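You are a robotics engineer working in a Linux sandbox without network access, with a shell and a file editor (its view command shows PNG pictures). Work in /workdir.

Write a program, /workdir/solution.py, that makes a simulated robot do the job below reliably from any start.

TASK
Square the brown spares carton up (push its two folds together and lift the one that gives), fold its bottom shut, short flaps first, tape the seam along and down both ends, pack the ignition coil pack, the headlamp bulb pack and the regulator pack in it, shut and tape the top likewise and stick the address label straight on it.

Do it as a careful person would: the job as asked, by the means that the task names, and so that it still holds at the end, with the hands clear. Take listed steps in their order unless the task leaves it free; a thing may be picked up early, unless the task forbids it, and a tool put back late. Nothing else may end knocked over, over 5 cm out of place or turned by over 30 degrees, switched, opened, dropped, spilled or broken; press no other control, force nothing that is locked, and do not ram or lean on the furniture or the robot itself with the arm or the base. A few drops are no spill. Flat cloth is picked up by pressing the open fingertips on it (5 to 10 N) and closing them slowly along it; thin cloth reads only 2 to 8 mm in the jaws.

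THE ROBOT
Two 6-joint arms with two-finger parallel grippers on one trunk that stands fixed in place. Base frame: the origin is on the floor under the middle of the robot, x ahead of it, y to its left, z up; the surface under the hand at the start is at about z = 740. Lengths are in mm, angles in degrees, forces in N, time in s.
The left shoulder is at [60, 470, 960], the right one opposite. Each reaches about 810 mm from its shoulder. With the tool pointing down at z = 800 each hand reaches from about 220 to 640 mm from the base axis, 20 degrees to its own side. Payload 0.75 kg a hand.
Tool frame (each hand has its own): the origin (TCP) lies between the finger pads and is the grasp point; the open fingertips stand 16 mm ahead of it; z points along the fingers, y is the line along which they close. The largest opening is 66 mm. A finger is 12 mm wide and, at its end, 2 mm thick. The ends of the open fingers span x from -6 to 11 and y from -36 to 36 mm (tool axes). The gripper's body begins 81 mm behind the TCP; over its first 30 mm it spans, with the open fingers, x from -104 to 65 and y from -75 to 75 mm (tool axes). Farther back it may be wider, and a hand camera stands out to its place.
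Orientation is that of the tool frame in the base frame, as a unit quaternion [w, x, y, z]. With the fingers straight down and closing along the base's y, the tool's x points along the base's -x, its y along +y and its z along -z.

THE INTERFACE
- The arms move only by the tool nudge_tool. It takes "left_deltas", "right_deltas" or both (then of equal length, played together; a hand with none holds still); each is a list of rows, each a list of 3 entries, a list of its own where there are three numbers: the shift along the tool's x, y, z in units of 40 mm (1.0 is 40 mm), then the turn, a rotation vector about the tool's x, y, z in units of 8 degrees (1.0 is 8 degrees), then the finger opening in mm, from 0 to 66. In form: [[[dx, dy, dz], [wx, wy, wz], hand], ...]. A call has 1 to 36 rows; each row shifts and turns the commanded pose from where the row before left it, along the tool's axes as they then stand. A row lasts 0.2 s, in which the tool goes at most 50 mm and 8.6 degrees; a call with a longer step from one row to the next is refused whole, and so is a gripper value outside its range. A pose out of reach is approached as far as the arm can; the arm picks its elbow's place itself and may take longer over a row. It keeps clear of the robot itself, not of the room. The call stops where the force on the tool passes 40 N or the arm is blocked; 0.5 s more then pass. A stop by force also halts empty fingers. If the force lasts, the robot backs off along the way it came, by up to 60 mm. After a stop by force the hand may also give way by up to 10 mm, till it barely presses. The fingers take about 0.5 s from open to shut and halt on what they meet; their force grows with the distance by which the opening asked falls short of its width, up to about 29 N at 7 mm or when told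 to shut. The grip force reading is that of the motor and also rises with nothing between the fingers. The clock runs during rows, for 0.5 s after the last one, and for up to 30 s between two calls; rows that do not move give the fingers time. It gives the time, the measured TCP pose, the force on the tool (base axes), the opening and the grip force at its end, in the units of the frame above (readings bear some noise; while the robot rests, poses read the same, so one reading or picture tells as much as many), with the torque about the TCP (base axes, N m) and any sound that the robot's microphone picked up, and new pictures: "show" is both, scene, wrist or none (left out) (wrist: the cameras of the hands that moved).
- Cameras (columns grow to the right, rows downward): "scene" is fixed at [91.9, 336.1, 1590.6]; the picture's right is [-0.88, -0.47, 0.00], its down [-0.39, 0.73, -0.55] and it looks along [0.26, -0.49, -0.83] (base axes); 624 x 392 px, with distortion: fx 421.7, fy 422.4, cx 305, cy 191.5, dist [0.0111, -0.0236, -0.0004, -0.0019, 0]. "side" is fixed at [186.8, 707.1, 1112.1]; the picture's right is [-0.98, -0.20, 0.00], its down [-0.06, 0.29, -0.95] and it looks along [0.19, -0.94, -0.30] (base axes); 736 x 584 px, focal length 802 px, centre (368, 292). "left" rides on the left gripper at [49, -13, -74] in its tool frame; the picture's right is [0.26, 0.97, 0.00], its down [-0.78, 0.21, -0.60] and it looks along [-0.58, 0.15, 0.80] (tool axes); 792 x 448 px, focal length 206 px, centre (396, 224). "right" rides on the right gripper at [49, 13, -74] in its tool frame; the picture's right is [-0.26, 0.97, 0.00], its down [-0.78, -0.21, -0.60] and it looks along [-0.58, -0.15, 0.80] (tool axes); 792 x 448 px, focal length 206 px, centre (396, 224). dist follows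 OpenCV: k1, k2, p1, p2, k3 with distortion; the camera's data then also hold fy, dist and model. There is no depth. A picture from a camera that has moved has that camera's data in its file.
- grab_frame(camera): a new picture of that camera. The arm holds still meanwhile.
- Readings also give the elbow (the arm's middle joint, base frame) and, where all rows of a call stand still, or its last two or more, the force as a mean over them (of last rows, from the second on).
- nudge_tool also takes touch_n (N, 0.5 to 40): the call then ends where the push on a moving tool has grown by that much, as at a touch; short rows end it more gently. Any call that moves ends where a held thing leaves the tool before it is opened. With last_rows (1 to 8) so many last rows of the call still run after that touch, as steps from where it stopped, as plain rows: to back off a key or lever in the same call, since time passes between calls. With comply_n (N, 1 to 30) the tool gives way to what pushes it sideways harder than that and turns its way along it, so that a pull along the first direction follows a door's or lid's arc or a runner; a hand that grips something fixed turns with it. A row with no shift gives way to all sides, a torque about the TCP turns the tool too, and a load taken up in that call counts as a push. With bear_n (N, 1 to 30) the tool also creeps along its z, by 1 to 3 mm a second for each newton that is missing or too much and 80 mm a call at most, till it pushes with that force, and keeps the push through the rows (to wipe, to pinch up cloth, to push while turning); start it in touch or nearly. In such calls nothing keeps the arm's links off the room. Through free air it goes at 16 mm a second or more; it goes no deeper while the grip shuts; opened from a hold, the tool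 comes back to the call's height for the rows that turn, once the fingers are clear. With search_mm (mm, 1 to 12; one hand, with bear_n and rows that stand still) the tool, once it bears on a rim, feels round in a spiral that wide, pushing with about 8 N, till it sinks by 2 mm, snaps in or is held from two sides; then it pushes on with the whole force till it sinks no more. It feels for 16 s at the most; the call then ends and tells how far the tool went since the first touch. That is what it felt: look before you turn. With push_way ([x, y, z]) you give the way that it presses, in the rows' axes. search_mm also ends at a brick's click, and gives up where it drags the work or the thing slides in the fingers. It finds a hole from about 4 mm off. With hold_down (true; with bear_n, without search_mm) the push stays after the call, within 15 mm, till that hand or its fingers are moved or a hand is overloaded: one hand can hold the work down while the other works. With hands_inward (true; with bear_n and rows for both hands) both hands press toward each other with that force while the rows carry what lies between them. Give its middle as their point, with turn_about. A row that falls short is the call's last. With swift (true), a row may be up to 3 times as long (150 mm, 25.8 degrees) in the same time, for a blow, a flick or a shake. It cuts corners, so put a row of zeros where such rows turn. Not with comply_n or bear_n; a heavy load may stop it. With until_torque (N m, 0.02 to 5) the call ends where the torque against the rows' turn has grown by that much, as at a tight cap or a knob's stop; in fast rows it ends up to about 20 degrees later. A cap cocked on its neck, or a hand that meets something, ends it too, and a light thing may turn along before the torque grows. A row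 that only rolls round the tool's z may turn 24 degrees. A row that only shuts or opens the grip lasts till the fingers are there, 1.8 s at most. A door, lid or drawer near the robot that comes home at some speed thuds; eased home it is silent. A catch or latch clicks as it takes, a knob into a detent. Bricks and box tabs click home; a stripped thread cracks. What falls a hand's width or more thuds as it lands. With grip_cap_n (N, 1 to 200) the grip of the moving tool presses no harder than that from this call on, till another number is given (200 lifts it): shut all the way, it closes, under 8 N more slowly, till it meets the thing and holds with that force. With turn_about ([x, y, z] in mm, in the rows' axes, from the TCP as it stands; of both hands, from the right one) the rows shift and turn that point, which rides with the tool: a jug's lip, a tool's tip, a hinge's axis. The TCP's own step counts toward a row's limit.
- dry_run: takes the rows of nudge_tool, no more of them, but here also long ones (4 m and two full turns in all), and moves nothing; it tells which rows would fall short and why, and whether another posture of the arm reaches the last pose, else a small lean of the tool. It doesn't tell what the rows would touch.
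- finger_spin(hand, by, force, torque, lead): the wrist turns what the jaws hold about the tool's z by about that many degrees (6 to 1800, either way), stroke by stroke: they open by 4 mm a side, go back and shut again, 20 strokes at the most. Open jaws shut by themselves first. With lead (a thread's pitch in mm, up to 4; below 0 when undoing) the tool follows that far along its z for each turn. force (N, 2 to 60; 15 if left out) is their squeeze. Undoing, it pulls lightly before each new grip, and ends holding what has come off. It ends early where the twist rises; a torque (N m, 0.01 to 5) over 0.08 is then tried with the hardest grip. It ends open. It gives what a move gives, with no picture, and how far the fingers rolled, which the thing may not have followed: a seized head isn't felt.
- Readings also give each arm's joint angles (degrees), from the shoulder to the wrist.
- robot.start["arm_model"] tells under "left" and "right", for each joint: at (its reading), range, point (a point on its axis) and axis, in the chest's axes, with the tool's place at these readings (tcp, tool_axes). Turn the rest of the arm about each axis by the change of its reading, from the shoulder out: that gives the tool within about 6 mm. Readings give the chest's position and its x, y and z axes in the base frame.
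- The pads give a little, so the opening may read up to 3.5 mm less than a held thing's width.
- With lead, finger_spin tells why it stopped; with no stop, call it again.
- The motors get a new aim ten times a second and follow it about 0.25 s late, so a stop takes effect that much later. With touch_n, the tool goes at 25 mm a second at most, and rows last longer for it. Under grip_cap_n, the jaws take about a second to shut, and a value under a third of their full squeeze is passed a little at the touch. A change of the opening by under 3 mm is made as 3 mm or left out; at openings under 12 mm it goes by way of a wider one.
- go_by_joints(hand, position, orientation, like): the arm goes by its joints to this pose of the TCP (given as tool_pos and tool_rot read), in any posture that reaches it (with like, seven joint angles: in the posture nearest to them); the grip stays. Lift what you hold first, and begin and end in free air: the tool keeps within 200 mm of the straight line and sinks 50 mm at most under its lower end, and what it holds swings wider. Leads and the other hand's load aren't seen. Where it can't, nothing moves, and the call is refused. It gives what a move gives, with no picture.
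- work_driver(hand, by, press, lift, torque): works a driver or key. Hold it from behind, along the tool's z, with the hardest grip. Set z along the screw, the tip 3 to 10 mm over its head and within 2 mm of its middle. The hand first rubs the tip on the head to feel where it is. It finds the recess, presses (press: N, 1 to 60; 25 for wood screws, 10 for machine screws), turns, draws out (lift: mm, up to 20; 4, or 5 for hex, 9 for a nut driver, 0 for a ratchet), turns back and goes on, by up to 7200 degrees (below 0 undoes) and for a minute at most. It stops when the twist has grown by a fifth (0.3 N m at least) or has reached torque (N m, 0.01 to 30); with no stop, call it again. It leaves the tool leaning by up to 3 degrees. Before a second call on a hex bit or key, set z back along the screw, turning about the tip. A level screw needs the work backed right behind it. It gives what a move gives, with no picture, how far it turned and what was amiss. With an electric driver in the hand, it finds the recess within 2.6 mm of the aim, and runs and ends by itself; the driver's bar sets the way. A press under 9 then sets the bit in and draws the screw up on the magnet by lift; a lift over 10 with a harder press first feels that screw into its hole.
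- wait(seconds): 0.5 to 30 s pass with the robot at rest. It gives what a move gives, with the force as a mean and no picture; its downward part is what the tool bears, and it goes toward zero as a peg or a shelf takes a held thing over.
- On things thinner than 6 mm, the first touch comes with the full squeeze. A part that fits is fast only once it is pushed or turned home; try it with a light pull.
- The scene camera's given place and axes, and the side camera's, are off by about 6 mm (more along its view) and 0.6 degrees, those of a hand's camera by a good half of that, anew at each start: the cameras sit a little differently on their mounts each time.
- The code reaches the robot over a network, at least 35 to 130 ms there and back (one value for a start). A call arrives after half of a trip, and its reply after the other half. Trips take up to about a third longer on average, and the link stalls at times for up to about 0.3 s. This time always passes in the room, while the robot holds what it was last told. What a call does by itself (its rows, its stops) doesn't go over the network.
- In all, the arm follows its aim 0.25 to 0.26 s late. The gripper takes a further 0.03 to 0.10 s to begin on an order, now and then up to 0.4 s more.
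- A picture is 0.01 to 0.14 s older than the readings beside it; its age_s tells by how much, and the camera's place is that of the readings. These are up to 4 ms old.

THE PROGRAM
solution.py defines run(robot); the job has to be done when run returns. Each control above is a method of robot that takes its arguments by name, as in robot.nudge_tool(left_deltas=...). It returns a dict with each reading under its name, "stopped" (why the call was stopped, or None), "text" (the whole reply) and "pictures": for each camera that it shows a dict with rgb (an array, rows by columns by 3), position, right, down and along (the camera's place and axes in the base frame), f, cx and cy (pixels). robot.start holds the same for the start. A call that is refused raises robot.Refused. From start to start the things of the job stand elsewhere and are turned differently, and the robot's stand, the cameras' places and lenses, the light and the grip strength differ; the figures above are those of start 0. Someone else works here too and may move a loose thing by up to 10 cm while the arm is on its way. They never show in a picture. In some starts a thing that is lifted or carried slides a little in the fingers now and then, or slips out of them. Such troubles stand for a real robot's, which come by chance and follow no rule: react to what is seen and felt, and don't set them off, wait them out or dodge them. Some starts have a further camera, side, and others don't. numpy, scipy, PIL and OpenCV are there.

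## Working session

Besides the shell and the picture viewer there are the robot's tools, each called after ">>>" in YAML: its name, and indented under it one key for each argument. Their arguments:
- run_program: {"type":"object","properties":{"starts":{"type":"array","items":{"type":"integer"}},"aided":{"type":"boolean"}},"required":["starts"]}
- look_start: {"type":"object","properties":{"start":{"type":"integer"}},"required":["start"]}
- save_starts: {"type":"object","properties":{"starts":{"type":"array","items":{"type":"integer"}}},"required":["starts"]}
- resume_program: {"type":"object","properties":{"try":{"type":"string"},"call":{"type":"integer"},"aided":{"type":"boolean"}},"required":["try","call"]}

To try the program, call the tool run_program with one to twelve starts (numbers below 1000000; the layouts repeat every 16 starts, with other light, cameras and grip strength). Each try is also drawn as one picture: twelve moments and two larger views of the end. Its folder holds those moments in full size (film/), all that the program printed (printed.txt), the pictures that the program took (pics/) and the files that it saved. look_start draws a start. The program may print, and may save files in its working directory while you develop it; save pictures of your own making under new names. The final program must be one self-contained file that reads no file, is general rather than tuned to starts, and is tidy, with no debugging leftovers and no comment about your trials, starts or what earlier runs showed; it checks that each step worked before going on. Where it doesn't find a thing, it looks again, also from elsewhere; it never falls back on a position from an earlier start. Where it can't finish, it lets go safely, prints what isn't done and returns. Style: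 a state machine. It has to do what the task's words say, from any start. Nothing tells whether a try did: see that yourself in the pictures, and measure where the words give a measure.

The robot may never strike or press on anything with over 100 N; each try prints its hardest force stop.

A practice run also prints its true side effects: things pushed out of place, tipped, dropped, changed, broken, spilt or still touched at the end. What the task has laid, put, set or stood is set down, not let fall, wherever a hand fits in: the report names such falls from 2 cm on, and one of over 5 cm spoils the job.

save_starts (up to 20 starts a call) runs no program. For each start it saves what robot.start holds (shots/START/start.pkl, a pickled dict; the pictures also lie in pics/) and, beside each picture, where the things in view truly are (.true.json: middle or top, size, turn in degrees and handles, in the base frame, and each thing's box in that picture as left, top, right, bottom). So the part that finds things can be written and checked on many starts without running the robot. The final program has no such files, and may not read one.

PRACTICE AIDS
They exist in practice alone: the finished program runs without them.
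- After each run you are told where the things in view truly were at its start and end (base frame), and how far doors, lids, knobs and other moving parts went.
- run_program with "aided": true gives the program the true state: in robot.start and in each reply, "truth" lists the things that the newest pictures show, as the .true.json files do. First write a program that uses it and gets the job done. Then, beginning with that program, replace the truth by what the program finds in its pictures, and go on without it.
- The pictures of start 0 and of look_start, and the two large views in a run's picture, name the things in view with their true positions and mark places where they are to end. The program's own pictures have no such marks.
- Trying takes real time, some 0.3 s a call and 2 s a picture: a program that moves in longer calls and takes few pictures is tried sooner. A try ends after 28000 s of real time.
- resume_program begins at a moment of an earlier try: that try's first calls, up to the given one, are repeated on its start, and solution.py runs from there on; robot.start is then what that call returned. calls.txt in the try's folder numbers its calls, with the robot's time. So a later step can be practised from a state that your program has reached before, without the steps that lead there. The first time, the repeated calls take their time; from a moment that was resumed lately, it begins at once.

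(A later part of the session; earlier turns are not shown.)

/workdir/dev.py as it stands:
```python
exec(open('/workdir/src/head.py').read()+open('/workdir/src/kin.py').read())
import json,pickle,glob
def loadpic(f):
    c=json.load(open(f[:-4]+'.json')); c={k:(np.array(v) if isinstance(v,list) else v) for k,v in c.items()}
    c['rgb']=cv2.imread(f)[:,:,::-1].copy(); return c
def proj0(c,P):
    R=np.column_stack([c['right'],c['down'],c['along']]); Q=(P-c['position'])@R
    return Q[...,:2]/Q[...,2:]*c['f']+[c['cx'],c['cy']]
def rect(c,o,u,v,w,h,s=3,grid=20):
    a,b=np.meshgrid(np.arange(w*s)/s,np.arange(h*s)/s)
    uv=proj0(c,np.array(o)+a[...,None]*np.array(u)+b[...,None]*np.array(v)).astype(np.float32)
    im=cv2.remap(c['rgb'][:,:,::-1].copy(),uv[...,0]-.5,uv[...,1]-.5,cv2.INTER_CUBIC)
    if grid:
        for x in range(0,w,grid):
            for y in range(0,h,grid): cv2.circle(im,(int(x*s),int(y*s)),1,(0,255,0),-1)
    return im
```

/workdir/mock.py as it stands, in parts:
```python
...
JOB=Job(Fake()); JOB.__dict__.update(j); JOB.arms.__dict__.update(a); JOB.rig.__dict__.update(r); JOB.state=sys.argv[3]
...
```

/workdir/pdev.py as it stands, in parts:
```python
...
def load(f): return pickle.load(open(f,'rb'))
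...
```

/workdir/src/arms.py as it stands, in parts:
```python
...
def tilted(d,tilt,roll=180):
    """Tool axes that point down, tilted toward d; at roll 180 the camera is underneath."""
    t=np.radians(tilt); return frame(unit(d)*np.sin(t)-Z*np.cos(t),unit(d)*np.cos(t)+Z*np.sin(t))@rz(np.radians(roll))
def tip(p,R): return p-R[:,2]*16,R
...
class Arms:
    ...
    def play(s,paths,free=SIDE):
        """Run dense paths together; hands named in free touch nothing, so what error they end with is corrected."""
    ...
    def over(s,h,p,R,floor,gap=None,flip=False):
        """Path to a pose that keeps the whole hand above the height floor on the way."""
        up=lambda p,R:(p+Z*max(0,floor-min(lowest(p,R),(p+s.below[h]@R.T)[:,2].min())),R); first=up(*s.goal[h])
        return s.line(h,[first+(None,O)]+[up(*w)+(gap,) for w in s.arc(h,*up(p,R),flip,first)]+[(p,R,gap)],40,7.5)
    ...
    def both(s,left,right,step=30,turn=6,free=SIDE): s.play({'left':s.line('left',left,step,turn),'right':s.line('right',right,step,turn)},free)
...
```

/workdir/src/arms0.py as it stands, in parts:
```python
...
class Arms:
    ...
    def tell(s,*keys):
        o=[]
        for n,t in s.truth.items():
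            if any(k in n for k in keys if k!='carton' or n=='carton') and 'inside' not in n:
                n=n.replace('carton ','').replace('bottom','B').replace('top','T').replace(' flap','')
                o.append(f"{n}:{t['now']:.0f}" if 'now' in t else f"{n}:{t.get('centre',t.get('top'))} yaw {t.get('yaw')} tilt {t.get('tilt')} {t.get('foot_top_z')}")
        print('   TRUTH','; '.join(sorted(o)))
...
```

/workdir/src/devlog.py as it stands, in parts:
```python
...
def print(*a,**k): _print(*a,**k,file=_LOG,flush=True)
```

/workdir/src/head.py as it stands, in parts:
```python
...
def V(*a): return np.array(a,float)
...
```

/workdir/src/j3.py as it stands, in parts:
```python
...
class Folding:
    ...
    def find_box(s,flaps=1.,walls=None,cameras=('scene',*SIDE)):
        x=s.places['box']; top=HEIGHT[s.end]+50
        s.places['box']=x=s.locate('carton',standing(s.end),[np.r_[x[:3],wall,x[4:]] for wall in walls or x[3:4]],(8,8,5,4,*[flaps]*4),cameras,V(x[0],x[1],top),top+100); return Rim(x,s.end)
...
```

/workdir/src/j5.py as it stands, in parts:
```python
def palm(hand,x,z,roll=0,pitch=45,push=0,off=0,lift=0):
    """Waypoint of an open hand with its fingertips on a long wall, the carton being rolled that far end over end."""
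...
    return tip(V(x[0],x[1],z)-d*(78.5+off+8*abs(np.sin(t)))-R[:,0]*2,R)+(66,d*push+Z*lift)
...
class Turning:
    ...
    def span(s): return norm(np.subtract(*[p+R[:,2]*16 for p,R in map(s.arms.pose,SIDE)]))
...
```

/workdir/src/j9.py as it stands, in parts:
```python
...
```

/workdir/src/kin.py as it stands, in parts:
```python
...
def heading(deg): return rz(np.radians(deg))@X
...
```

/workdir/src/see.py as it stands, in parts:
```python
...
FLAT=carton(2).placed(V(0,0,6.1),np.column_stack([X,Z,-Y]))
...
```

```bash
cd /workdir; cat src/j4.py src/j5.py src/j9.py src/dev.py src/devlog.py; cat mk.sh mock.py exp/tr.py pj.py last.sh pv.py
```

```text
GUN_GRIP=V(-80,-26.4,1); GUN_WEIGHT=5.5
def gun_grasp(x):
    """The pose in which the right hand takes the lying gun by the front of its handle."""
    p=V(x[0],x[1],TABLE+29)+rz(np.radians(x[2]))@GUN_GRIP
    poses=[tip(p,tilted(heading(x[2]+d),15,0)) for d in(0,4,-4,8,-8,12,-12)]
    return max(poses,key=lambda w:min(4,slack('right',[w]+gun_lift(*w,x[2]))))
def gun_lift(p,R,yaw):
    """The gun turns in the fingertips, its head on the table, until its handle bears on the hand."""
    u=heading(yaw); return [(p+190*(u*(1-np.cos(t))+Z*np.sin(t)),R) for t in np.radians(np.linspace(0,56,15))]
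def gun_in_hand(x):
    """The gun's place and axes in the tool frame, from its three turns and three shifts in the fingers."""
    G=tilted(X,x[0],0).T@rv((x[1],0,x[2])); return Z*16-G@(GUN_GRIP+x[3:6]),G
def gun_at(rim,held,along,up,lean,push=O):
    """Waypoint that puts the roller's middle over the seam, the handle leaning toward the near end; the gun gives under a push."""
    at,G=gun_in_hand(held); l=np.radians(lean); a=rim.along*np.sin(l)-Z*np.cos(l); b=rim.along*np.cos(l)+Z*np.sin(l)
    roller=at+G@ROLLER; R=np.column_stack([a,b,np.cross(a,b)])@G.T
    return rim.at(along,0,up)-R@roller+b*(push@b)*2.3,R,None,np.r_[push,np.cross(R@roller/1000,push)]
class Taping:
    """Working the tape gun."""
    def take_gun(s):
        A=s.arms; h='right'; x=s.places['gun']; p,R=gun_grasp(x); high=HEIGHT[s.end]+130
        A.play({h:A.over(h,p+Z*130,R,high,50)})
        s.places['gun']=seen=s.locate('tape gun',THINGS['gun'],[x],(8,8,5),('scene',h),V(*x[:2],TABLE),high); s.tell()
        if norm(seen[:2]-x[:2])>25: return 'take_gun'
        p,R=gun_grasp(seen); A.path(h,[(p-R[:,2]*60,R,50)]); A.path(h,[(p-R[:,2]*25,)]); A.path(h,[(p,)],12); A.grip(h,0,10); s.tell()
        if not 14<A.opening(h)<26: raise Trouble('the handle is not in the fingers')
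        s.gun_rest=gun_lift(*A.pose(h),seen[2]); A.carry(h,3); A.play({h:s.gun_rest},()); s.tell('g1',('scene',h))
        s.held=V(62,0,0,0,0,3); A.carry(h,GUN_WEIGHT,GUN.placed(*gun_in_hand(s.held)).corners()); A.shift(h,Z*25,15); A.grip(h,0,200); s.tell('g2',('scene',h))
        return 'aim_gun'
    def find_gun_in_hand(s):
        A=s.arms; p,R=A.pose('right'); view=s.view('right')
        def make(x): at,G=gun_in_hand(x); return GUN.placed(p+R@at,R@G)
        s.held,_,share=max((fit([view],make,s.held+V(turn,0,0,slid,0,0),(6,3,3,10,1.5,6),(10,7,4,3)) for turn,slid in((0,0),(-7,0),(7,0),(0,-12),(0,12))),key=lambda f:f[2])
        print('   held',s.robot.n,np.round(s.held,1),np.round(_,1),round(share,2))
        if share<.35: raise Trouble('the tape gun is not in the hand')
    def aim_gun(s):
        """Bring the gun beside the far end of the carton, and see how it sits in the fingers."""
        A=s.arms; rim=Rim(s.places['box'],s.end); s.find_gun_in_hand()
        A.play({'right':A.over('right',*gun_at(rim,s.held,185,-20,0)[:2],815),'left':A.over('left',*rim.on_both(46,0,60)[:2],rim.c[2]+80,66)}); s.tell('g3',('scene','right','side'))
        s.find_gun_in_hand(); s.find_box(4); s.tell(); return 'hold_flaps'
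    def hold_flaps(s):
        A=s.arms; rim=Rim(s.places['box'],s.end)
        A.path('left',[rim.on_both(46,0,14)]); A.path('left',[rim.on_both(a,np.interp(a,(46,60,90),(0,10,18))) for a in np.linspace(46,90,12)],free=()); s.tell('h0',('scene','side'))
        s.places['box'][4:8]=90; return 'tape'
    def tape(s):
        A=s.arms; h='right'; rim=Rim(s.places['box'],s.end); t=-rim.along; G=lambda *w:gun_at(rim,s.held,*w)
        A.path(h,[G(165,-55,0)]); A.path(h,[G(138,-55,-3)]); s.tell()
        A.path(h,[G(126,-55,-3),G(126,-55,-3,t*6)],4,free=()); s.tell('t0',('scene','side'))
        A.path(h,[G(126,-4,-3,t*6)],7,free=()); s.tell()
        A.path(h,[G(124,10,0,t*3),G(120,21,3,O),G(108,21,8,O),G(106,16,8,-Z*8)],4,3,free=()); s.tell('t1',('scene','side'))
        A.path(h,[G(-25,16,18,-Z*8)],8,free=()); s.tell('t2',('scene','side'))
        return 'tape_on'
    def tape_on(s):
        A=s.arms; h='right'; rim=Rim(s.places['box'],s.end); t=-rim.along; G=lambda *w:gun_at(rim,s.held,*w); p,R=A.goal['left']
        A.path('left',[(p,R,None,O),(p-R[:,2]*50+Z*10,),(p-R[:,2]*50+Z*10+rim.across*60,R,0),rim.beside_seam(30)],20); s.tell()
        A.path('left',[rim.beside_seam(0),rim.beside_seam(0,18)],6,free=()); s.tell('t3',('scene','side'))
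        A.path(h,[G(-116,16,28,-Z*6)],8,free=()); s.tell()
        A.path(h,[G(-124,20,33,O),G(-138,14,45,O),G(-138,0,55,O),G(-136,-14,55,O),G(-126,-14,55,O),G(-126,-14,55,-t*4)],4,3,free=()); s.tell('t4',('scene','side'))
        A.path(h,[G(-126,-58,55,-t*4-Z*2)],5,free=()); s.tell('t5',('scene','side')); return 'cut'
    def cut(s):
        """Draw the gun away until the tape parts, then take the left hand off."""
        A=s.arms; rim=Rim(s.places['box'],s.end); G=lambda *w:gun_at(rim,s.held,*w)
        A.path('right',[G(-145,-56,50,O)],5,3,free=())
        for far in(0,25,50):
            A.path('right',[G(-175-far/2,30+far,32,O)],10,3,free=()); s.tell()
            if 'snap' in A.now['text']: break
        else: raise Trouble('the tape does not part')
        A.path('left',[rim.beside_seam(0),rim.beside_seam(40)],10,free=()); return 'put_gun'
    def put_gun(s):
        """Stand the gun's head where it lay and let its handle down."""
        A=s.arms; h='right'; rim=Rim(s.places['box'],s.end); p,R=s.gun_rest[-1]
        A.play({'left':A.over('left',*vantage('left',rim.c,450),rim.c[2]+30,66)})
        A.play({h:A.over(h,p+Z*60,R,rim.c[2]+35)}); s.find_gun_in_hand(); s.tell('p0',('scene','right'))
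        A.path(h,[(p+Z*15,R)]); A.path(h,[(p,R)],5,free=()); s.tell('p1',('scene','right'))
        A.carry(h,2); A.grip(h,0,10); A.play({h:[(p,R,None,np.r_[-Z*2,O]) for p,R in s.gun_rest[::-1]]},()); s.tell('p2',('scene','right'))
        A.carry(h); A.grip(h,50,200); p,R=A.goal[h]; A.path(h,[(p,R,None,O),(p-R[:,2]*60,),(p+Z*130,)],20); s.tell('p3',('scene','right'))
        return 'swing'

def palm(hand,x,z,roll=0,pitch=45,push=0,off=0,lift=0):
    """Waypoint of an open hand with its fingertips on a long wall, the carton being rolled that far end over end."""
    axis=heading(x[2]-90); d=axis*SIDE[hand]; up=turn(axis,roll)@Z; t=np.radians(pitch); R=frame(d*np.cos(t)-up*np.sin(t),-SIDE[hand]*up)
    return tip(V(x[0],x[1],z)-d*(78.5+off+8*abs(np.sin(t)))-R[:,0]*2,R)+(66,d*push+Z*lift)
def flipping_path(hand,x,push):
    """Lift, roll by half a turn and lower; the hands rock on their fingertips so as to slant down at both ends."""
    pitch=lambda k:np.interp(k,(.03,.25,.4,.6,.75,.97),(45,15,6*SIDE[hand],6*SIDE[hand],-15,-45))
    return [palm(hand,x,np.interp(k,(0,.25,.75,1),(840,925,925,824)),np.interp(k,(.22,.78),(0,180)),pitch(k),push,0,.4) for k in np.linspace(0,1,54)]
def on_lid(hand,x,up,push=0):
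    """Waypoint of shut fingertips on a flap of the taped bottom."""
    R=tilted(heading(-65),45) if hand=='left' else tilted(heading(x[2]/2+70),15)
    return tip(Rim(x,'bottom').at(-65*SIDE[hand],45*SIDE[hand],up+(7 if hand=='left' else 4)),R)+(0,-Z*push)
class Turning:
    """Moving the carton with both hands."""
    def span(s): return norm(np.subtract(*[p+R[:,2]*16 for p,R in map(s.arms.pose,SIDE)]))
    def swing(s):
        """Slide the carton round under two fingertips until each hand faces a long wall."""
        A=s.arms; x=s.places['box']; old=x[:2]; goal=np.r_[380,-195,0,x[3:]]
        A.play({h:A.over(h,*on_lid(h,x,90)[:2],960,66) for h in SIDE}); s.find_box(1); x=s.places['box']; s.tell()
        if norm(x[:2]-old)>25: return 'swing'
        A.both(*[[on_lid(h,x,50),on_lid(h,x,10)] for h in SIDE],15); A.both(*[[on_lid(h,x,0),on_lid(h,x,0,7)] for h in SIDE],5,free=())
        A.both(*[[on_lid(h,x+(goal-x)*k,0,7) for k in np.linspace(0,1.04,16)] for h in SIDE],free=()); s.tell('w',('scene','side'))
        A.both(*[[(None,None,None,O),on_lid(h,goal,50)] for h in SIDE],15,free=()); x[:3]=goal[:3]; return 'flip'
    def flip(s):
        """Press both long walls and turn the carton onto its taped bottom."""
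        A=s.arms; x=s.places['box']; old=x[:2]
        A.play({h:A.over(h,*palm(h,x,950,off=30)[:2],935,66,h=='left') for h in SIDE}); s.find_box(1); x=s.places['box']; s.tell('f0',('scene','side'))
        if norm(x[:2]-old)>25 or abs(x[2])>15: return 'swing'
        A.both(*[[palm(h,x,860,off=30),palm(h,x,840,off=10)] for h in SIDE],20)
        A.both(*[[palm(h,x,840),palm(h,x,840,push=9)] for h in SIDE],4,free=()); s.tell('f1',('scene','side')); print('span',s.span())
        paths={h:flipping_path(h,x,9) for h in SIDE}
        for a,b in((0,8),(8,27),(27,42),(42,54)):
            A.play({h:paths[h][a:b] for h in SIDE},()); s.tell(f'f{b}',('scene','side')); print('span',s.span())
            if b==8 and truthbox(s.robot.truth)[0][2]<880: return None
        A.both(*[[palm(h,x,817,180,-45,9,0,-2)] for h in SIDE],2,free=()); s.tell('f9',('scene','side'))
        A.both(*[[palm(h,x,817,180,-45,0,2),palm(h,x,822,180,-45,0,25),palm(h,x,950,180,-45,0,50)] for h in SIDE],15,free=())
        s.end='top'; s.places['box']=V(*x[:3],90,0,0,0,0); s.find_box(3); s.tell('f10',('scene','side')); return 'pack'
    def pack(s): return None

class Job(Looking,Erecting,Folding,Taping,Turning):
    def __init__(s,robot):
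        s.robot=robot; s.rig=Rig(); s.arms=Arms(robot,s.rig); s.eye=None; s.places={}; s.home={}; s.end=None; s.state='survey'
    def step(s):
        s.state=getattr(s,s.state)()
    def work(s):
        while s.state: s.step()
def run(robot):
    Job(robot).work()

import glob,traceback
class Proxy:
    def __init__(s,r): s.r=r; s.start=s.last=r.start; s.n=s.nt=0; s.Refused=r.Refused; s.truth={}; s.pics=0; s.note(r.start)
    def note(s,r):
        for t in r.get('truth') or []: s.truth[t['name'].replace('brown spares ','')]=dict(t,n=s.n)
    def __getattr__(s,name):
        f=getattr(s.r,name)
        def call(**k):
            r=f(**k); s.n+=1; s.note(r)
            if 't' in r: s.last=r; s.nt=s.n
            if name=='grab_frame':
                c=k['camera']; pickle.dump(dict(r['pictures'][c],truth=r.get('truth'),q={h:JOB.arms.raw(h) for h in SIDE}),open(f'p{s.n}_{c}.pkl','wb'))
            else:
                if r['stopped']: print('  STOP',s.n,r['stopped'][:150])
                for l in r['text'].split('\n'):
                    if 'heard' in l or 'out of reach' in l or 'fell short' in l or 'falls short' in l: print('   >>',s.n,l[:160])
            return r
        return call
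def _key(r): return (r['t'],*r['left_tool_pos'],*r['right_tool_pos'])
def I(v): return ' '.join(str(int(round(x))) for x in v)
def _tell(s,name=None,cams=('scene',)):
    r=s.robot; n=r.n
    if not AIDED: return
    for c in cams:
        try: pic=r.grab_frame(camera=c)['pictures'][c]
        except Exception: continue
        if name: cv2.imwrite(name+{'scene':'c','side':'i','right':'r','left':'l'}[c]+'.png',pic['rgb'][:,:,::-1])
    T={k:t for k,t in r.truth.items() if t['n']>n}; A=s.arms
    try: c,B,th=truthbox(T); o=f"c {I(c)} l {np.degrees(np.arctan2(B[1,0],B[0,0])):.0f}/{np.degrees(np.arcsin(B[2,0])):.0f} hz {B[2,2]:.2f} th {th:.0f}"
    except Exception: o='-'
    fl=lambda e:'/'.join(str(round(T[k]['now'])) if (k:=f'carton {w} {e} flap') in T else '-' for w in('front','back','left','right'))
    if 'red tape gun' in T and A.load['right'][0]:
        g=T['red tape gun']; rim=Rim(s.places['box'],s.end); p,R=A.pose('right'); d=unit(V(*g['centre'])-g['handles'][0]); G0=R@gun_in_hand(getattr(s,'held',V(20,0,0,0,0,0)))[1]
        G=Rot.align_vectors([d,G0[:,1]],[unit(V(93.4,17,0)),Y],weights=[100,1])[0].as_matrix(); ro=V(*g['centre'])+G@V(135,-52,0)-(c+Z*50.5 if o!='-' else rim.c)
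        o+=f" ro {I((ro@rim.along,ro@rim.across,ro[2]))} gt {I(logR(G0.T@G))}"
    print('   T',name or '',o,'B',fl('bottom'),'T',fl('top'),'|',*[f"{h[0]} e {I(A.error(h))} f {I(A.felt(h))} g{A.opening(h):.0f}" for h in SIDE])
Job.tell=_tell
_cal=Rig.calibrate
def _calibrate(s,views,places):
    p,sh=_cal(s,views,places); print('   cal',' '.join(f'{n}:{I(x)}' for n,x in p.items()),'|',I([100*a for n,a in sh]),'| q',I(s.fix[6:12]),',',I(s.fix[18:24])); return p,sh
Rig.calibrate=_calibrate
def run(robot):
    global JOB,AIDED
    P=Proxy(robot); JOB=job=Job(P); states={}; AIDED='truth' in robot.start or any('truth' in x for x in [robot.start])
    if robot.start['t']>0:
        best=(9,None,None)
        for f in sorted(glob.glob('/workdir/runs/*/job.pkl'))[::-1]:
            try: d=pickle.load(open(f,'rb'))
            except Exception: continue
            for k in d:
                e=np.abs(np.array(k)-_key(robot.start)).max()
                if e<best[0]-1e-6: best=(e,f,d[k])
        j,a,r,P.n,P.truth,AIDED=pickle.loads(best[2]); job.__dict__.update(j); job.arms.__dict__.update(a); job.rig.__dict__.update(r); P.nt=P.n; print('resumed',best[:2])
        job.arms.__dict__.setdefault('below',{h:O[None] for h in SIDE}); exec(PATCH,globals())
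    step=Job.step; t0=time.time()
    def hooked(s):
        s.arms.now={a:b for a,b in s.arms.now.items() if a not in('pictures','truth')}
        strip=lambda o:{a:b for a,b in o.__dict__.items() if a not in('robot','arms','rig')}
        if P.last is not robot.start: states[_key(P.last)]=pickle.dumps((strip(s),strip(s.arms),strip(s.rig),P.nt,P.truth,AIDED)); pickle.dump(states,open('job.pkl','wb'))
        print(f"== {s.state} call {P.nt} t={P.last['t']:.0f} real={time.time()-t0:.0f}")
        if s.state in UNTIL and P.last is not robot.start: s.state=None; return
        step(s)
    Job.step=hooked
    try: job.work()
    except Exception: print(*[l[:150] for l in traceback.format_exc().split('\n') if l.strip() and not set(l)<=set(' ~^')][-6:],sep='\n'); job.tell('end',('scene','side'))
    print(f"== end call {P.n} t={P.last['t']:.0f} real={time.time()-t0:.0f}")
_LOG=open('log.txt','w') if os.path.basename(os.getcwd())!='workdir' else None
_print=print
def print(*a,**k): _print(*a,**k,file=_LOG,flush=True)
#!/bin/bash
# mk.sh "until states" "patch code"
cd /workdir; cat src/{head,devlog,kin,see,arms}.py src/j?.py exp/tr.py src/dev.py > solution.py
printf 'UNTIL="%s".split()\nPATCH="""%s"""\n' "$1" "$2" >> solution.py; python3 -m py_compile solution.py
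"""mock.py run state-index state [n states] [patch]: run the states kinematically, to catch errors and reach failures"""
import sys,re,glob,pickle
src=''.join(open(f'src/{n}.py').read() for n in('head','kin','see','arms'))
job=''.join(open(f).read() for f in sorted(glob.glob('src/j?.py')))
exec(compile(src+job.replace('raise Trouble(','warn(').replace("if b==8 and","if 0 and"),'all','exec')); LINES=(src+job).split('\n')
def warn(m): print('   warn:',m)
d=pickle.load(open(glob.glob(f'runs/{sys.argv[1]}*/job.pkl')[0],'rb')); j,a,r,n,T,_=pickle.loads(list(d.values())[int(sys.argv[2])])
class Fake:
    n=0; rows=0; start=a['now']; Refused=KeyError
    def nudge_tool(s,**k):
        A=JOB.arms; now=dict(A.now,stopped=None,text='snap'); s.n+=1; s.rows+=max(len(v) for a,v in k.items() if 'deltas' in a)+2.5
        for h in SIDE:
            if h+'_deltas' in k:
                q=ikn(h,*A.goal[h],A.joints(h))-JOB.rig.zeros(h)[:6]; p,R=fk(h,q); now.update({h+'_tool_pos':p,h+'_tool_rot':R2q(R),h+'_joint angles':np.insert(q,2,0),h+'_finger_gap':A.gap[h]})
        return now
    def wait(s,**k): return JOB.arms.now
JOB=Job(Fake()); JOB.__dict__.update(j); JOB.arms.__dict__.update(a); JOB.rig.__dict__.update(r); JOB.state=sys.argv[3]
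Job.tell=lambda *a:None; Job.view=lambda *a:None; Job.locate=lambda s,w,m,g,*a,**k:np.array(g[0],float); Job.find_gun_in_hand=lambda s:None; Job.find_held=lambda s,*a:a[-1]
_c=Arms.commands; LEAST={}
def commands(s,h,path):
    out=_c(s,h,path); q=s.joints(h)
    for w in path: n=ikn(h,*w[:2],q); LEAST[h]=min(LEAST.get(h,99),margin(n)); LEAST['jump']=max(LEAST.get('jump',0),np.abs(n-q).max()); q=n
    LEAST['stand']=min(LEAST.get('stand',99),clearance(STAND,[w[:2] for w in path])); return out
Arms.commands=commands
if len(sys.argv)>5: exec(sys.argv[5])
import traceback
try:
    for i in range(int(sys.argv[4]) if len(sys.argv)>4 else 1):
        st=JOB.state; LEAST.clear(); JOB.state=getattr(JOB,st)(); print(st,'calls',JOB.robot.n,'t',round(JOB.robot.rows*.2),{k:round(v) for k,v in LEAST.items()})
        if not JOB.state: break
except Exception as e:
    for f in traceback.extract_tb(e.__traceback__)[1:]: print(f.name,'|',LINES[f.lineno-1].strip()[:130] if f.filename=='all' else '')
    print(repr(e))
def parts(th):
    c,s=np.cos(th),np.sin(th); d=V(c,s,0); n=V(s,-c,0)
    W={'front':-75*d-1.75*Y,'back':75*d+1.75*Y,'left':-110*X-1.75*n,'right':110*X+1.75*n}; P={}
    for k,w in W.items():
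        P['carton' if k=='front' else f'carton {k} wall']=w; h=50.5 if k in('front','back') else 47
        P[f'carton {k} top flap']=w+Z*h; P[f'carton {k} bottom flap']=w-Z*h
    return P
def truthbox(T):
    """centre, axes (length: to right wall, width: to back wall, height: to top), wall angle"""
    th=[t['now'] if 'back' not in n else 180-t['now'] for n,t in T.items() if n.endswith('wall')]; th=np.radians(th[0] if th else 90)
    P=parts(th); a=[];b=[]
    for n,t in T.items():
        if n in P: a.append(P[n]); b.append(t['pivot'] if 'flap' in n else t['centre'])
    a=np.array(a);b=np.array(b,float); best=None
    for sg in (1,-1):
        aa=a*[1,1,sg]; R,e=Rot.align_vectors(b-b.mean(0),aa-aa.mean(0))[:2]
        if best is None or e<best[0]-1e-6: best=(e,R.as_matrix()*[1,1,sg],b.mean(0)-R.apply(aa.mean(0)))
    return best[2],best[1],np.degrees(th)
def box(A,name=None,quiet=False):
    T={}
    for cam in ('side','scene'): A.pic(cam,name and name+cam[1]); T.update(A.truth)
    A.truth=T; c,R,th=truthbox(T)
    if not quiet: print('BOX',name,c,'l',np.round(R[:,0],2).tolist(),'h',np.round(R[:,2],2).tolist(),'th',round(th,1)); A.tell('flap')
    return c,R,th
import glob as _g
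exec(''.join(open(f).read() for f in ['/workdir/src/%s.py'%n for n in('head','kin','see','arms')]+sorted(_g.glob('/workdir/src/j?.py'))+['/workdir/exp/tr.py']))
exec(open('/workdir/pdev.py').read().split('\n',1)[1])
from lay import LAY
exec('def tru'+open('/workdir/t9.py').read().split('def tru')[1].split('if __name__')[0])
def I(v): return ' '.join(str(int(round(x))) for x in v)
def jobstate(run,i=-1):
    d=load(f'runs/{run}/job.pkl'); j,a,r,n,T,_=pickle.loads(list(d.values())[i]); rig=Rig(); rig.__dict__.update(r); return j,a,rig,T
def pview(run,n,rig):
    f=_g.glob(f'runs/{run}/p{n}_*.pkl')[0]; cam=f.split('_')[-1][:-4]; d=load(f)
    return rig.view(cam,d,d['q'].get(cam) if 'q' in d else None),d
#!/bin/bash
# last.sh [grep -v pattern] [n runs]
for d in $(ls -d /workdir/runs/* | tail -${2:-1}); do echo "#${d##*/}"; grep -v -E "${1:-zzz}" $d/log.txt | sed 's/ T [-0-9/]* |/ |/' | cut -c1-220; tail -5 $d/printed.txt; done
import sys,cv2,numpy as np,glob,os
# pv.py ncol name[:x0,y0,x1,y1[,scale]] ...   (names in last run or RUN=nnn); default crops by camera letter
d=sorted(glob.glob('/workdir/runs/'+os.environ.get('RUN','')+'*'))[-1]; ims=[]
D={'c':(150,0,490,300,1.3),'i':(130,60,620,450,1),'r':(130,0,660,448,.87),'l':(130,0,660,448,.87)}
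for a in sys.argv[2:]:
    n,_,c=a.partition(':'); im=cv2.imread(f'{d}/{n}.png')
    if im is None: continue
    c=[float(x) for x in c.split(',')] if c else D.get(n[-1],(0,0,999,999,1)); x0,y0,x1,y1=map(int,c[:4]); k=c[4] if len(c)>4 else 1
    im=cv2.resize(im[y0:y1,x0:x1],None,fx=k,fy=k,interpolation=cv2.INTER_CUBIC if k>=1 else cv2.INTER_AREA); cv2.putText(im,n,(3,14),0,.5,(0,255,255),1); ims.append(im)
nc=int(sys.argv[1]); h=max(i.shape[0] for i in ims); rows=[np.hstack([np.pad(i,((0,h-i.shape[0]),(0,0),(0,0))) for i in ims[k:k+nc]]) for k in range(0,len(ims),nc)]
w=max(r.shape[1] for r in rows); cv2.imwrite('/workdir/v/m.png',np.vstack([np.pad(r,((0,0),(0,w-r.shape[1]),(0,0))) for r in rows]))
```

View /workdir/start0/pics/000_scene.png

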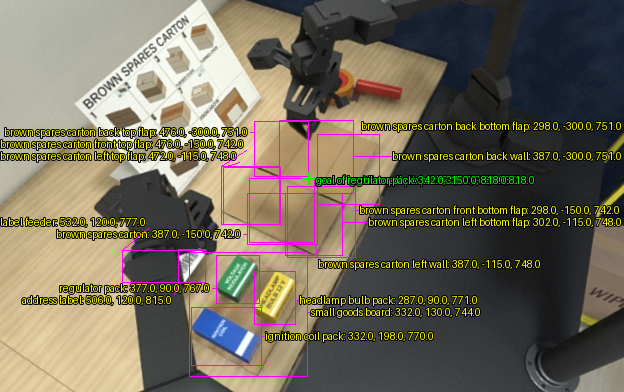

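```bash
cd /workdir; ls -t exp | head -12; for r in 084 085 086 089 090; do echo "## $r"; cut -c1-200 runs/${r}_*/log.txt | sed 's/ B [-0-9/]* T [-0-9/]* |/ |/' | head -30; done
```

```text
x.py
e1.py
gun.py
hd.py
hook46.py
fl.py
up.py
tu.py
tr.py
sq.py
e2.py
## 084
resumed (np.float64(0.1999999999999318), '/workdir/runs/083_start10/job.pkl')
== g call 212 t=344 real=0
   z [np.float64(866.7), np.float64(866.7), np.float64(866.7)] hands 867 863 span 242.3 10 -9 -1 | -6 8 1
   z [np.float64(866.3), np.float64(866.3), np.float64(866.3)] hands 897 900 span 242.6 8 -5 2 | -6 8 -1
   T a50_66 c 346 -213 866 l -37/-0 hz -1.00 th 88 | l e -5 -2 -5 f 8 -5 2 g66 r e -1 -3 -2 f -6 8 -1 g66
   >> 228 left hand out of reach, approached as far as the arm can: row 4 (row 4: the arm would meet the robot's body; short by 3.0 mm and 4.0 degrees)
   z [np.float64(866.3), np.float64(866.3), np.float64(866.3)] hands 863 861 span 238.0 14 -18 15 | -7 8 0
   z [np.float64(866.3), np.float64(866.3), np.float64(866.3)] hands 896 896 span 238.0 15 -19 16 | -6 8 -1
   T a30_66 c 345 -213 866 l -37/-0 hz -1.00 th 88 | l e -4 -2 -1 f 15 -19 16 g66 r e -1 -3 -2 f -6 8 -1 g66
   z [np.float64(866.3), np.float64(866.4), np.float64(866.3)] hands 864 859 span 237.7 14 -20 13 | -7 7 0
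   z [np.float64(866.3), np.float64(866.3), np.float64(866.3)] hands 893 896 span 238.0 14 -16 16 | -7 7 0
   T a30_0 c 345 -213 866 l -36/0 hz -1.00 th 87 | l e -5 -2 -4 f 14 -16 16 g0 r e -2 -2 -1 f -7 7 0 g0
== end call 257 t=387 real=76
## 085
resumed (np.float64(0.1999999999999318), '/workdir/runs/083_start10/job.pkl')
== g call 212 t=344 real=0
   T  c 345 -215 866 l -37/-0 hz -1.00 th 88 | l e -4 -4 1 f 9 -7 0 g66 r e 0 -4 0 f -5 9 -1 g66
   T  c 345 -215 866 l -37/0 hz -1.00 th 88 | l e -4 -4 -3 f 8 -5 1 g66 r e -1 -5 0 f -6 9 -1 g66
   T  c 345 -214 866 l -37/-0 hz -1.00 th 88 | l e -4 -3 1 f 8 -5 0 g66 r e -3 -6 -2 f -6 9 0 g66
   T  c 346 -215 866 l -36/-0 hz -1.00 th 88 | l e -1 0 -2 f 0 -1 0 g66 r e 1 -3 -1 f 0 2 0 g66
t: 355.0
left_tool_pos: [234.6, -157.0, 875.0]
left_tool_rot: [0.117, 0.873, -0.343, 0.326]
left_force: [-8.9, 17.6, -4.4]
left_wrist_torque: [-0.08, -0.01, 0.03]
left_finger_gap: 66.0
left_grasp_force: 0.1
left_joint angles: [81.9, 47.5, 0.0, 60.4, 143.4, -45.5, 58.9]
left_elbow: [97.1, 211.0, 1119
hands 870 889 243.88213432276586 [-8.9, 17.6, -4.4] [17.5, -5.1, -2.9]
   T b85 c 346 -217 868 l -38/1 hz -1.00 th 88 | l e -9 -12 9 f 11 -19 -1 g66 r e -1 -6 28 f -2 5 -9 g66
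t: 357.9
left_tool_pos: [229.9, -164.2, 855.4]
left_tool_rot: [0.123, 0.872, -0.346, 0.324]
left_force: [-11.5, 20.1, 2.8]
left_wrist_torque: [0.35, 0.23, 0.23]
left_finger_gap: 66.0
left_grasp_force: 0.1
left_joint angles: [82.3, 50.1, 0.0, 59.2, 142.8, -43.7, 60.3]
left_elbow: [95.7, 204.0, 1107.0
hands 851 870 244.11025134515057 [-11.5, 20.1, 2.8] [11.3, -8.9, 3.7]
   T b8-5 c 346 -218 869 l -38/2 hz -1.00 th 88 | l e -13 -19 -10 f 6 -4 10 g66 r e -3 -10 9 f -9 1 8 g66
  STOP 227 stopped in row 6 (left hand): the force on the tool passed its limit at 40 N (the readings are from after the stop); the commanded pose is now the mea
t: 359.8
## 086
resumed (np.float64(0.1999999999999318), '/workdir/runs/083_start10/job.pkl')
== g call 212 t=344 real=0
tilt 0 moved 19.6 e 0 0 2 f 2 2 -10
tilt 6 moved 22.4 e -1 -2 2 f 0 1 -9
tilt 12 moved 16.6 e 0 -1 1 f 2 3 -9
tilt 20 moved 21.3 e -2 -2 2 f 1 2 -11
tilt 30 moved 19.3 e -1 1 2 f 3 4 -10
tilt 45 moved 20.8 e -1 -1 2 f 6 7 -13
tilt -6 moved 18.7 e 1 2 1 f 0 1 -8
tilt -12 moved 19.8 e -1 1 0 f -1 -1 -8
tilt -20 moved 19.4 e 1 4 0 f 0 0 -7
tilt -30 moved 19.7 e 0 2 -1 f -1 -1 -8
== end call 265 t=431 real=96
## 089
resumed (np.float64(0.20000000000004547), '/workdir/runs/088_start10/job.pkl')
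== g call 218 t=352 real=0
   found 222 [391.4, -183.8, -10.6, 86.8, 89.0, 91.7, 90.0, 90.0] [0.9 0.8] 0.54
== k call 223 t=361 real=9
   T  c 391 -179 866 l -10/-0 hz -1.00 th 88 | l e 5 0 1 f -5 -20 -1 g66 r e 0 2 1 f 6 20 -2 g66
   T  c 391 -179 867 l -10/0 hz -1.00 th 88 | l e 3 1 -7 f -5 -18 1 g66 r e -2 3 3 f 7 20 -5 g66
170.27952807621594
   T  c 391 -180 866 l -10/-0 hz -1.00 th 88 | l e 1 0 -2 f -2 -10 0 g66 r e 2 0 0 f 1 8 0 g66
   T  c 391 -180 866 l -10/-0 hz -1.00 th 88 | l e 1 0 -7 f -2 -8 1 g66 r e -1 0 1 f 4 10 0 g66
164.3332374682325
   T  c 393 -180 866 l -11/-0 hz -1.00 th 88 | l e 2 1 2 f -2 -9 -1 g66 r e 3 0 0 f 1 8 0 g66
   T  c 386 -181 878 l -10/-0 hz -1.00 th 88 | l e 2 1 -5 f -2 -8 0 g66 r e -2 1 -2 f 4 9 0 g66
162.471699792215
hands 869 870 168.37964093908326 [-13.1, 22.0, 3.3] [-3.6, -10.7, 2.2]
   T b0 c 392 -177 866 l -12/0 hz -1.00 th 88 | l e 18 1 -2 f -3 -1 4 g66 r e 6 2 -2 f -13 -11 9 g66
hands 878 885 170.02555599018586 [-3.5, 13.7, -4.8] [-3.9, -12.0, -7.4]
   T b5 c 392 -176 866 l -12/0 hz -1.00 th 87 | l e 24 2 7 f 0 -9 5 g66 r e 6 3 14 f -5 -5 8 g66
hands 896 907 171.01535404799577 [1.8, 13.8, -7.6] [-5.4, -14.9, -6.8]
   T b5 c 391 -173 868 l -13/0 hz -1.00 th 87 | l e 34 2 24 f 3 -21 4 g66 r e 8 6 36 f 3 1 6 g66
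== end call 251 t=398 real=73
## 090
resumed (np.float64(0.20000000000004547), '/workdir/runs/088_start10/job.pkl')
== flip call 218 t=352 real=0
   found 222 [392.2, -183.9, -11.1, 86.5, 85.5, 90.2, 90.0, 90.0] [0.9 0.8] 0.46
   T f0 c 391 -180 866 l -11/-0 hz -1.00 th 88 | l e 4 0 -4 f 0 0 1 g66 r e -1 -1 1 f 0 1 -1 g66
   T f1 c 391 -180 866 l -11/-0 hz -1.00 th 88 | l e -1 -1 0 f -1 -9 0 g66 r e 1 1 0 f 1 7 0 g66
span 165.69202283215066
   T f8 c 392 -180 866 l -11/-0 hz -1.00 th 88 | l e 1 -1 -6 f -3 -5 1 g66 r e -2 1 0 f 4 9 -2 g66
span 164.1748531160313
== end call 231 t=368 real=24
```

```bash
cd /workdir; for f in $(ls -t exp | head -4); do echo "## $f"; cat exp/$f | head -30; done; ls runs/089_start10 runs/089_start10/pics | head -60
```

```text
## x.py
def g(s):
    A=s.arms; x=s.places['box']
    A.play({h:A.over(h,*palm(h,x,950,off=30)[:2],935,66) for h in SIDE}); s.find_box(1); x=s.places['box']
    A.both(*[[palm(h,x,880,off=30),palm(h,x,865,off=10)] for h in SIDE],20); return 'k'
def k(s):
    A=s.arms; x=s.places['box']
    for pitch,F in((45,20),(20,9),(8,9)):
        z=865 if pitch>10 else 890; P=lambda h,up,F=0,off=0:palm(h,x,z+up,0,pitch,F,off)
        if pitch<10: P=lambda h,up,F=0,off=0:palm(h,x,z+up,0,pitch if h=='right' else 20,F,off)
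        A.both(*[[P(h,0,0,10)] for h in SIDE],10); A.both(*[[P(h,0),P(h,0,F)] for h in SIDE],4,free=()); s.tell()
        A.both(*[[P(h,18,F)] for h in SIDE],3,free=()); s.tell(); print(s.span())
        A.both(*[[P(h,0,F),P(h,0),P(h,0,0,10)] for h in SIDE],6,free=())
    A.both(*[[palm(h,x,865,0,30,0,10),palm(h,x,865,0,30,0,0)] for h in SIDE],5)
    for up in(0,5,5):
        p,R=A.reading('right'); mid=(A.reading('left')[0]+p)/2
        r=s.robot.nudge_tool(**{h+'_deltas':[[(A.reading(h)[1].T@Z*up/40).tolist(),[0,0,0],66]]*5 for h in SIDE},bear_n=9,hands_inward=True,turn_about=(R.T@(mid-p)).tolist())
        A.now=r; print('hands',I([A.pose(h)[0][2] for h in SIDE]),s.span(),r['left_force'],r['right_force']); s.tell(f'b{up}',('scene','side'))
Job.g=g; Job.k=k; JOB.state='g'
## e1.py
def run(robot):
    A=Arms(robot); c,B,th=box(A,'b'); l=B[:,0]; zh=c[2]+50.5; hand=mkhand(c,l,zh); h='right'
    A.both([hand(-1,110,76.8,60),hand(-1,160,76.8,110)],[hand(1,110,76.8,60),hand(1,140,76.8,120)],free=False); box(A,'f0')
    n=np.cross(l,Z)
    def P(inn,up,g,F=O):
        R=tilted(n,12,180); R=R if True else R
        return tip(V(*c[:2],zh-3.5)+l*(111.7-inn+g/2)+n*12+Z*up,R)+(g,F)
    print(n,ik(h,*P(40,60,50)[:2]))
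    A.play({h:A.over(h,*P(40,70,50)[:2],zh+60,flip=False)}); A.path(h,[P(40,40,50)])
    A.path(h,[P(40,0,50,-Z*4)],step=6,free=False); box(A,'f1')
    A.path(h,[P(40,-25,46,-Z*5)],step=5,free=False); box(A,'f2')
    for g in(30,18,8,0):
        A.path(h,[P(g-4,-32,g,-Z*3)]*4,step=3,free=False); box(A,f'g{g}')
    A.path(h,[P(30,-32,40)]*3,free=False); A.path(h,[P(36,90,46)],step=10,free=False); box(A,'f3')
## gun.py
PHI=np.radians(55)
TG=frame(V(np.sin(PHI),0,-np.cos(PHI)),V(-1,0,0))   # tool axes in gun frame
def gunpose(roller,travel,lean):
    t=unit(travel); l=np.radians(lean)
    a=-(Z*np.cos(l)+t*np.sin(l)); b=-t*np.cos(l)+Z*np.sin(l); G=np.column_stack([a,b,np.cross(a,b)])
    return np.array(roller,float)+G@V(-221,38,-6),G@TG
def pickgun(A,hp,yaw):
    h='right'; G=rz(np.radians(yaw)); P=V(hp[0],hp[1],763)+G[:,0]*10; R=G@TG
    A.go(h,P+[0,0,110],R,True); A.move(h,P+[0,0,40],g=50); A.move(h,P,step=8)
    A.move(h,A.cmd[h][0]+P-A.pose(h)[0])
    A.grip(h,0,5); A.by(h,[0,0,150],step=10)
def gunsee(A,name):
    c,B,th=box(A,name)
    for n,t in A.truth.items():
        if 'tape' in n or 'gun' in n: print('   ',n,{k:v for k,v in t.items() if k not in('name','box')})
    return c,B
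def inhand(A,h='right'):
    """gun axes and roller in the tool frame, from truth"""
    t=A.truth['red tape gun']; p,R=A.pose(h); d=unit(V(*t['centre'])-t['handles'][0]); G0=R@TG.T
    G=Rot.align_vectors([d,G0[:,1]],[unit(V(93.4,17,0)),Y],weights=[100,1])[0].as_matrix(); ro=V(*t['centre'])+G@V(137.6,-55,0)
    print('   roller',ro,'in tool',R.T@(ro-p),'turn',logR(R.T@G@TG)); return R.T@G,R.T@(ro-p)
def gunat(held,roller,travel,lean,F=O):
    t=unit(travel); l=np.radians(lean); a=-(Z*np.cos(l)+t*np.sin(l)); b=-t*np.cos(l)+Z*np.sin(l); R=np.column_stack([a,b,np.cross(a,b)])@held[0].T
    return roller-R@held[1],R,None,np.r_[F,np.cross(R@held[1]/1000,F)]
## hd.py
def mkhand(c,l,zh,T=55):
    def hand(s,along,lat,up,rho=0,g=66,at=0,F=O,az=0,T=T):
        e=l*s; n=np.cross(e,Z); R=rz(np.radians(az))@tilted(-e,T,0)@rz(np.radians(-rho)); p=V(*c[:2],zh)+e*along+n*(lat-76.8)+Z*up
        return tip(p+R[:,1]*at*g/2,R@rz(np.pi*(s<0)))+(g,e*F[0]+n*F[1]+Z*F[2])
    return hand
def long(a,r=54,off=5):
    t=np.radians(a); return r*np.sin(t)-off*np.cos(t),r*np.cos(t)+off*np.sin(t),V(0,np.cos(t),-np.sin(t))*min(6,1+a/14)
runs/089_start10:
b0c.png
b0i.png
b5c.png
b5i.png
calls.txt
film
film.png
job.pkl
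log.txt
p220_scene.pkl
p221_left.pkl
p222_right.pkl
p226_scene.pkl
p228_scene.pkl
p232_scene.pkl
p234_scene.pkl
p238_scene.pkl
p240_scene.pkl
p244_scene.pkl
p245_side.pkl
p247_scene.pkl
p248_side.pkl
p250_scene.pkl
p251_side.pkl
pics
printed.txt
solution.py

runs/089_start10/pics:
270_scene.json
270_scene.png
271_left.json
271_left.png
272_right.json
272_right.png
276_scene.json
276_scene.png
278_scene.json
278_scene.png
282_scene.json
282_scene.png
284_scene.json
284_scene.png
288_scene.json
288_scene.png
290_scene.json
290_scene.png
294_scene.json
294_scene.png
295_side.json
295_side.png
297_scene.json
297_scene.png
298_side.json
298_side.png
300_scene.json
300_scene.png
301_side.json
301_side.png
```

```bash
cd /workdir
cat > exp/x.py <<'E'
def pivot(x,z,push=0,off=0):
    d=heading(x[2]-90); return tip(V(x[0],x[1],z)-d*(78.5+off+4),tilted(d,45))+(0,d*push)
def g(s):
    A=s.arms; x=s.places['box']
    A.play({'right':A.over('right',*palm('right',x,960,0,10,off=30)[:2],860,66),'left':A.over('left',*pivot(x,950,0,30)[:2],935,0)}); s.find_box(1); x=s.places['box']
    A.both([pivot(x,885,0,30)],[palm('right',x,885,0,10,off=30)],20); return 'k'
def k(s):
    A=s.arms; x=s.places['box']; z=885
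    for roll,pitch in((0,4),(0,12),(0,17),(-90,0),(-180,-8),(-180,-13),(-180,-18)):
        R=lambda up,F=0,off=0:palm('right',x,z+up,roll*WAY,pitch,F,off); L=lambda up,F=0,off=0:pivot(x,z+up,F,off)
        A.both([L(0,0,10)],[R(0,0,10)],10); A.both([L(0),L(0,8)],[R(0),R(0,8)],4,free=())
        A.both([L(25,8)],[R(25,8)],3,free=()); print(roll,pitch,round(s.span())); s.tell(f'k{roll}_{pitch}')
        A.both([L(0,8),L(0),L(0,0,10)],[R(0,8),R(0),R(0,0,10)],6,free=())
Job.g=g; Job.k=k; JOB.state='g'; WAY=-1
E
python3 mock.py 088 -1 flip 2 "$(cat exp/x.py)"; ./mk.sh '' "$(cat exp/x.py)"; python3 - <<'E'
import pickle,numpy as np
np.set_printoptions(precision=0,suppress=True,linewidth=200)
L=pickle.load(open('/workdir/lay.pkl','rb'))
for k,v in (L.items() if isinstance(L,dict) else enumerate(L)): print(k,{a:np.round(b).tolist() for a,b in v.items()})
E
```

```text
g calls 2 t 7 {'right': 39, 'jump': 11, 'stand': 99, 'left': 31}
0 4 162
0 12 163
0 17 164
-90 0 161
-180 -8 162
-180 -13 162
-180 -18 163
k calls 30 t 73 {'left': 26, 'jump': 7, 'stand': 95, 'right': 19}
0 {'flat': [387.0, -225.0, -90.0], 'label': [506.0, 120.0, 0.0], 1: [332.0, 198.0, 0.0], 2: [287.0, 90.0, -90.0], 3: [377.0, 90.0, -90.0], 'gun': [447.0, -495.0, 10.0]}
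1 {'flat': [423.0, -220.0, -103.0], 'label': [546.0, 183.0, -4.0], 1: [372.0, 278.0, 6.0], 2: [339.0, 166.0, -84.0], 3: [429.0, 176.0, -84.0], 'gun': [531.0, -483.0, 20.0]}
2 {'flat': [403.0, -175.0, -97.0], 'label': [591.0, 197.0, -28.0], 1: [395.0, 219.0, -2.0], 2: [345.0, 113.0, -92.0], 3: [435.0, 109.0, -92.0], 'gun': [485.0, -481.0, 15.0]}
3 {'flat': [439.0, -216.0, -85.0], 'label': [590.0, 170.0, 7.0], 1: [382.0, 248.0, 0.0], 2: [337.0, 140.0, -90.0], 3: [427.0, 140.0, -90.0], 'gun': [473.0, -551.0, 7.0]}
4 {'flat': [432.0, -139.0, -81.0], 'label': [534.0, 213.0, -21.0], 1: [370.0, 322.0, -14.0], 2: [300.0, 229.0, -104.0], 3: [387.0, 207.0, -104.0], 'gun': [466.0, -451.0, 14.0]}
5 {'flat': [464.0, -196.0, -85.0], 'label': [582.0, 211.0, -8.0], 1: [398.0, 261.0, -6.0], 2: [342.0, 158.0, -96.0], 3: [431.0, 149.0, -96.0], 'gun': [507.0, -462.0, 19.0]}
6 {'flat': [380.0, -175.0, -111.0], 'label': [493.0, 209.0, 16.0], 1: [332.0, 248.0, 0.0], 2: [287.0, 140.0, -90.0], 3: [377.0, 140.0, -90.0], 'gun': [479.0, -497.0, 32.0]}
7 {'flat': [451.0, -199.0, -87.0], 'label': [590.0, 185.0, 27.0], 1: [340.0, 198.0, 82.0], 2: [441.0, 138.0, -8.0], 3: [453.0, 227.0, -8.0], 'gun': [496.0, -409.0, 32.0]}
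8 {'flat': [382.0, -275.0, -93.0], 'label': [508.0, 98.0, -25.0], 1: [346.0, 240.0, -7.0], 2: [288.0, 138.0, -97.0], 3: [378.0, 127.0, -97.0], 'gun': [466.0, -521.0, 16.0]}
9 {'flat': [501.0, -224.0, -80.0], 'label': [590.0, 92.0, -1.0], 1: [393.0, 215.0, -8.0], 2: [333.0, 115.0, -98.0], 3: [422.0, 102.0, -98.0], 'gun': [489.0, -539.0, 5.0]}
10 {'flat': [467.0, -283.0, -94.0], 'label': [567.0, 110.0, 10.0], 1: [372.0, 110.0, 15.0], 2: [356.0, -6.0, -75.0], 3: [443.0, 17.0, -75.0], 'gun': [519.0, -556.0, 12.0]}
11 {'flat': [364.0, -254.0, -99.0], 'label': [533.0, 99.0, 6.0], 1: [337.0, 222.0, -3.0], 2: [286.0, 117.0, -93.0], 3: [375.0, 112.0, -93.0], 'gun': [440.0, -583.0, 18.0]}
12 {'flat': [439.0, -291.0, -80.0], 'label': [552.0, 95.0, 14.0], 1: [378.0, 177.0, 3.0], 2: [340.0, 66.0, -87.0], 3: [430.0, 72.0, -87.0], 'gun': [517.0, -619.0, -19.0]}
13 {'flat': [481.0, -229.0, -80.0], 'label': [569.0, 112.0, -26.0], 1: [391.0, 176.0, -10.0], 2: [328.0, 78.0, -100.0], 3: [417.0, 62.0, -100.0], 'gun': [480.0, -530.0, 2.0]}
14 {'flat': [465.0, -213.0, -85.0], 'label': [571.0, 178.0, -20.0], 1: [382.0, 248.0, 0.0], 2: [337.0, 140.0, -90.0], 3: [427.0, 140.0, -90.0], 'gun': [480.0, -417.0, -29.0]}
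15 {'flat': [444.0, -221.0, -97.0], 'label': [598.0, 151.0, -18.0], 1: [428.0, 263.0, -25.0], 2: [341.0, 184.0, -115.0], 3: [422.0, 146.0, -115.0], 'gun': [485.0, -452.0, -9.0]}
```

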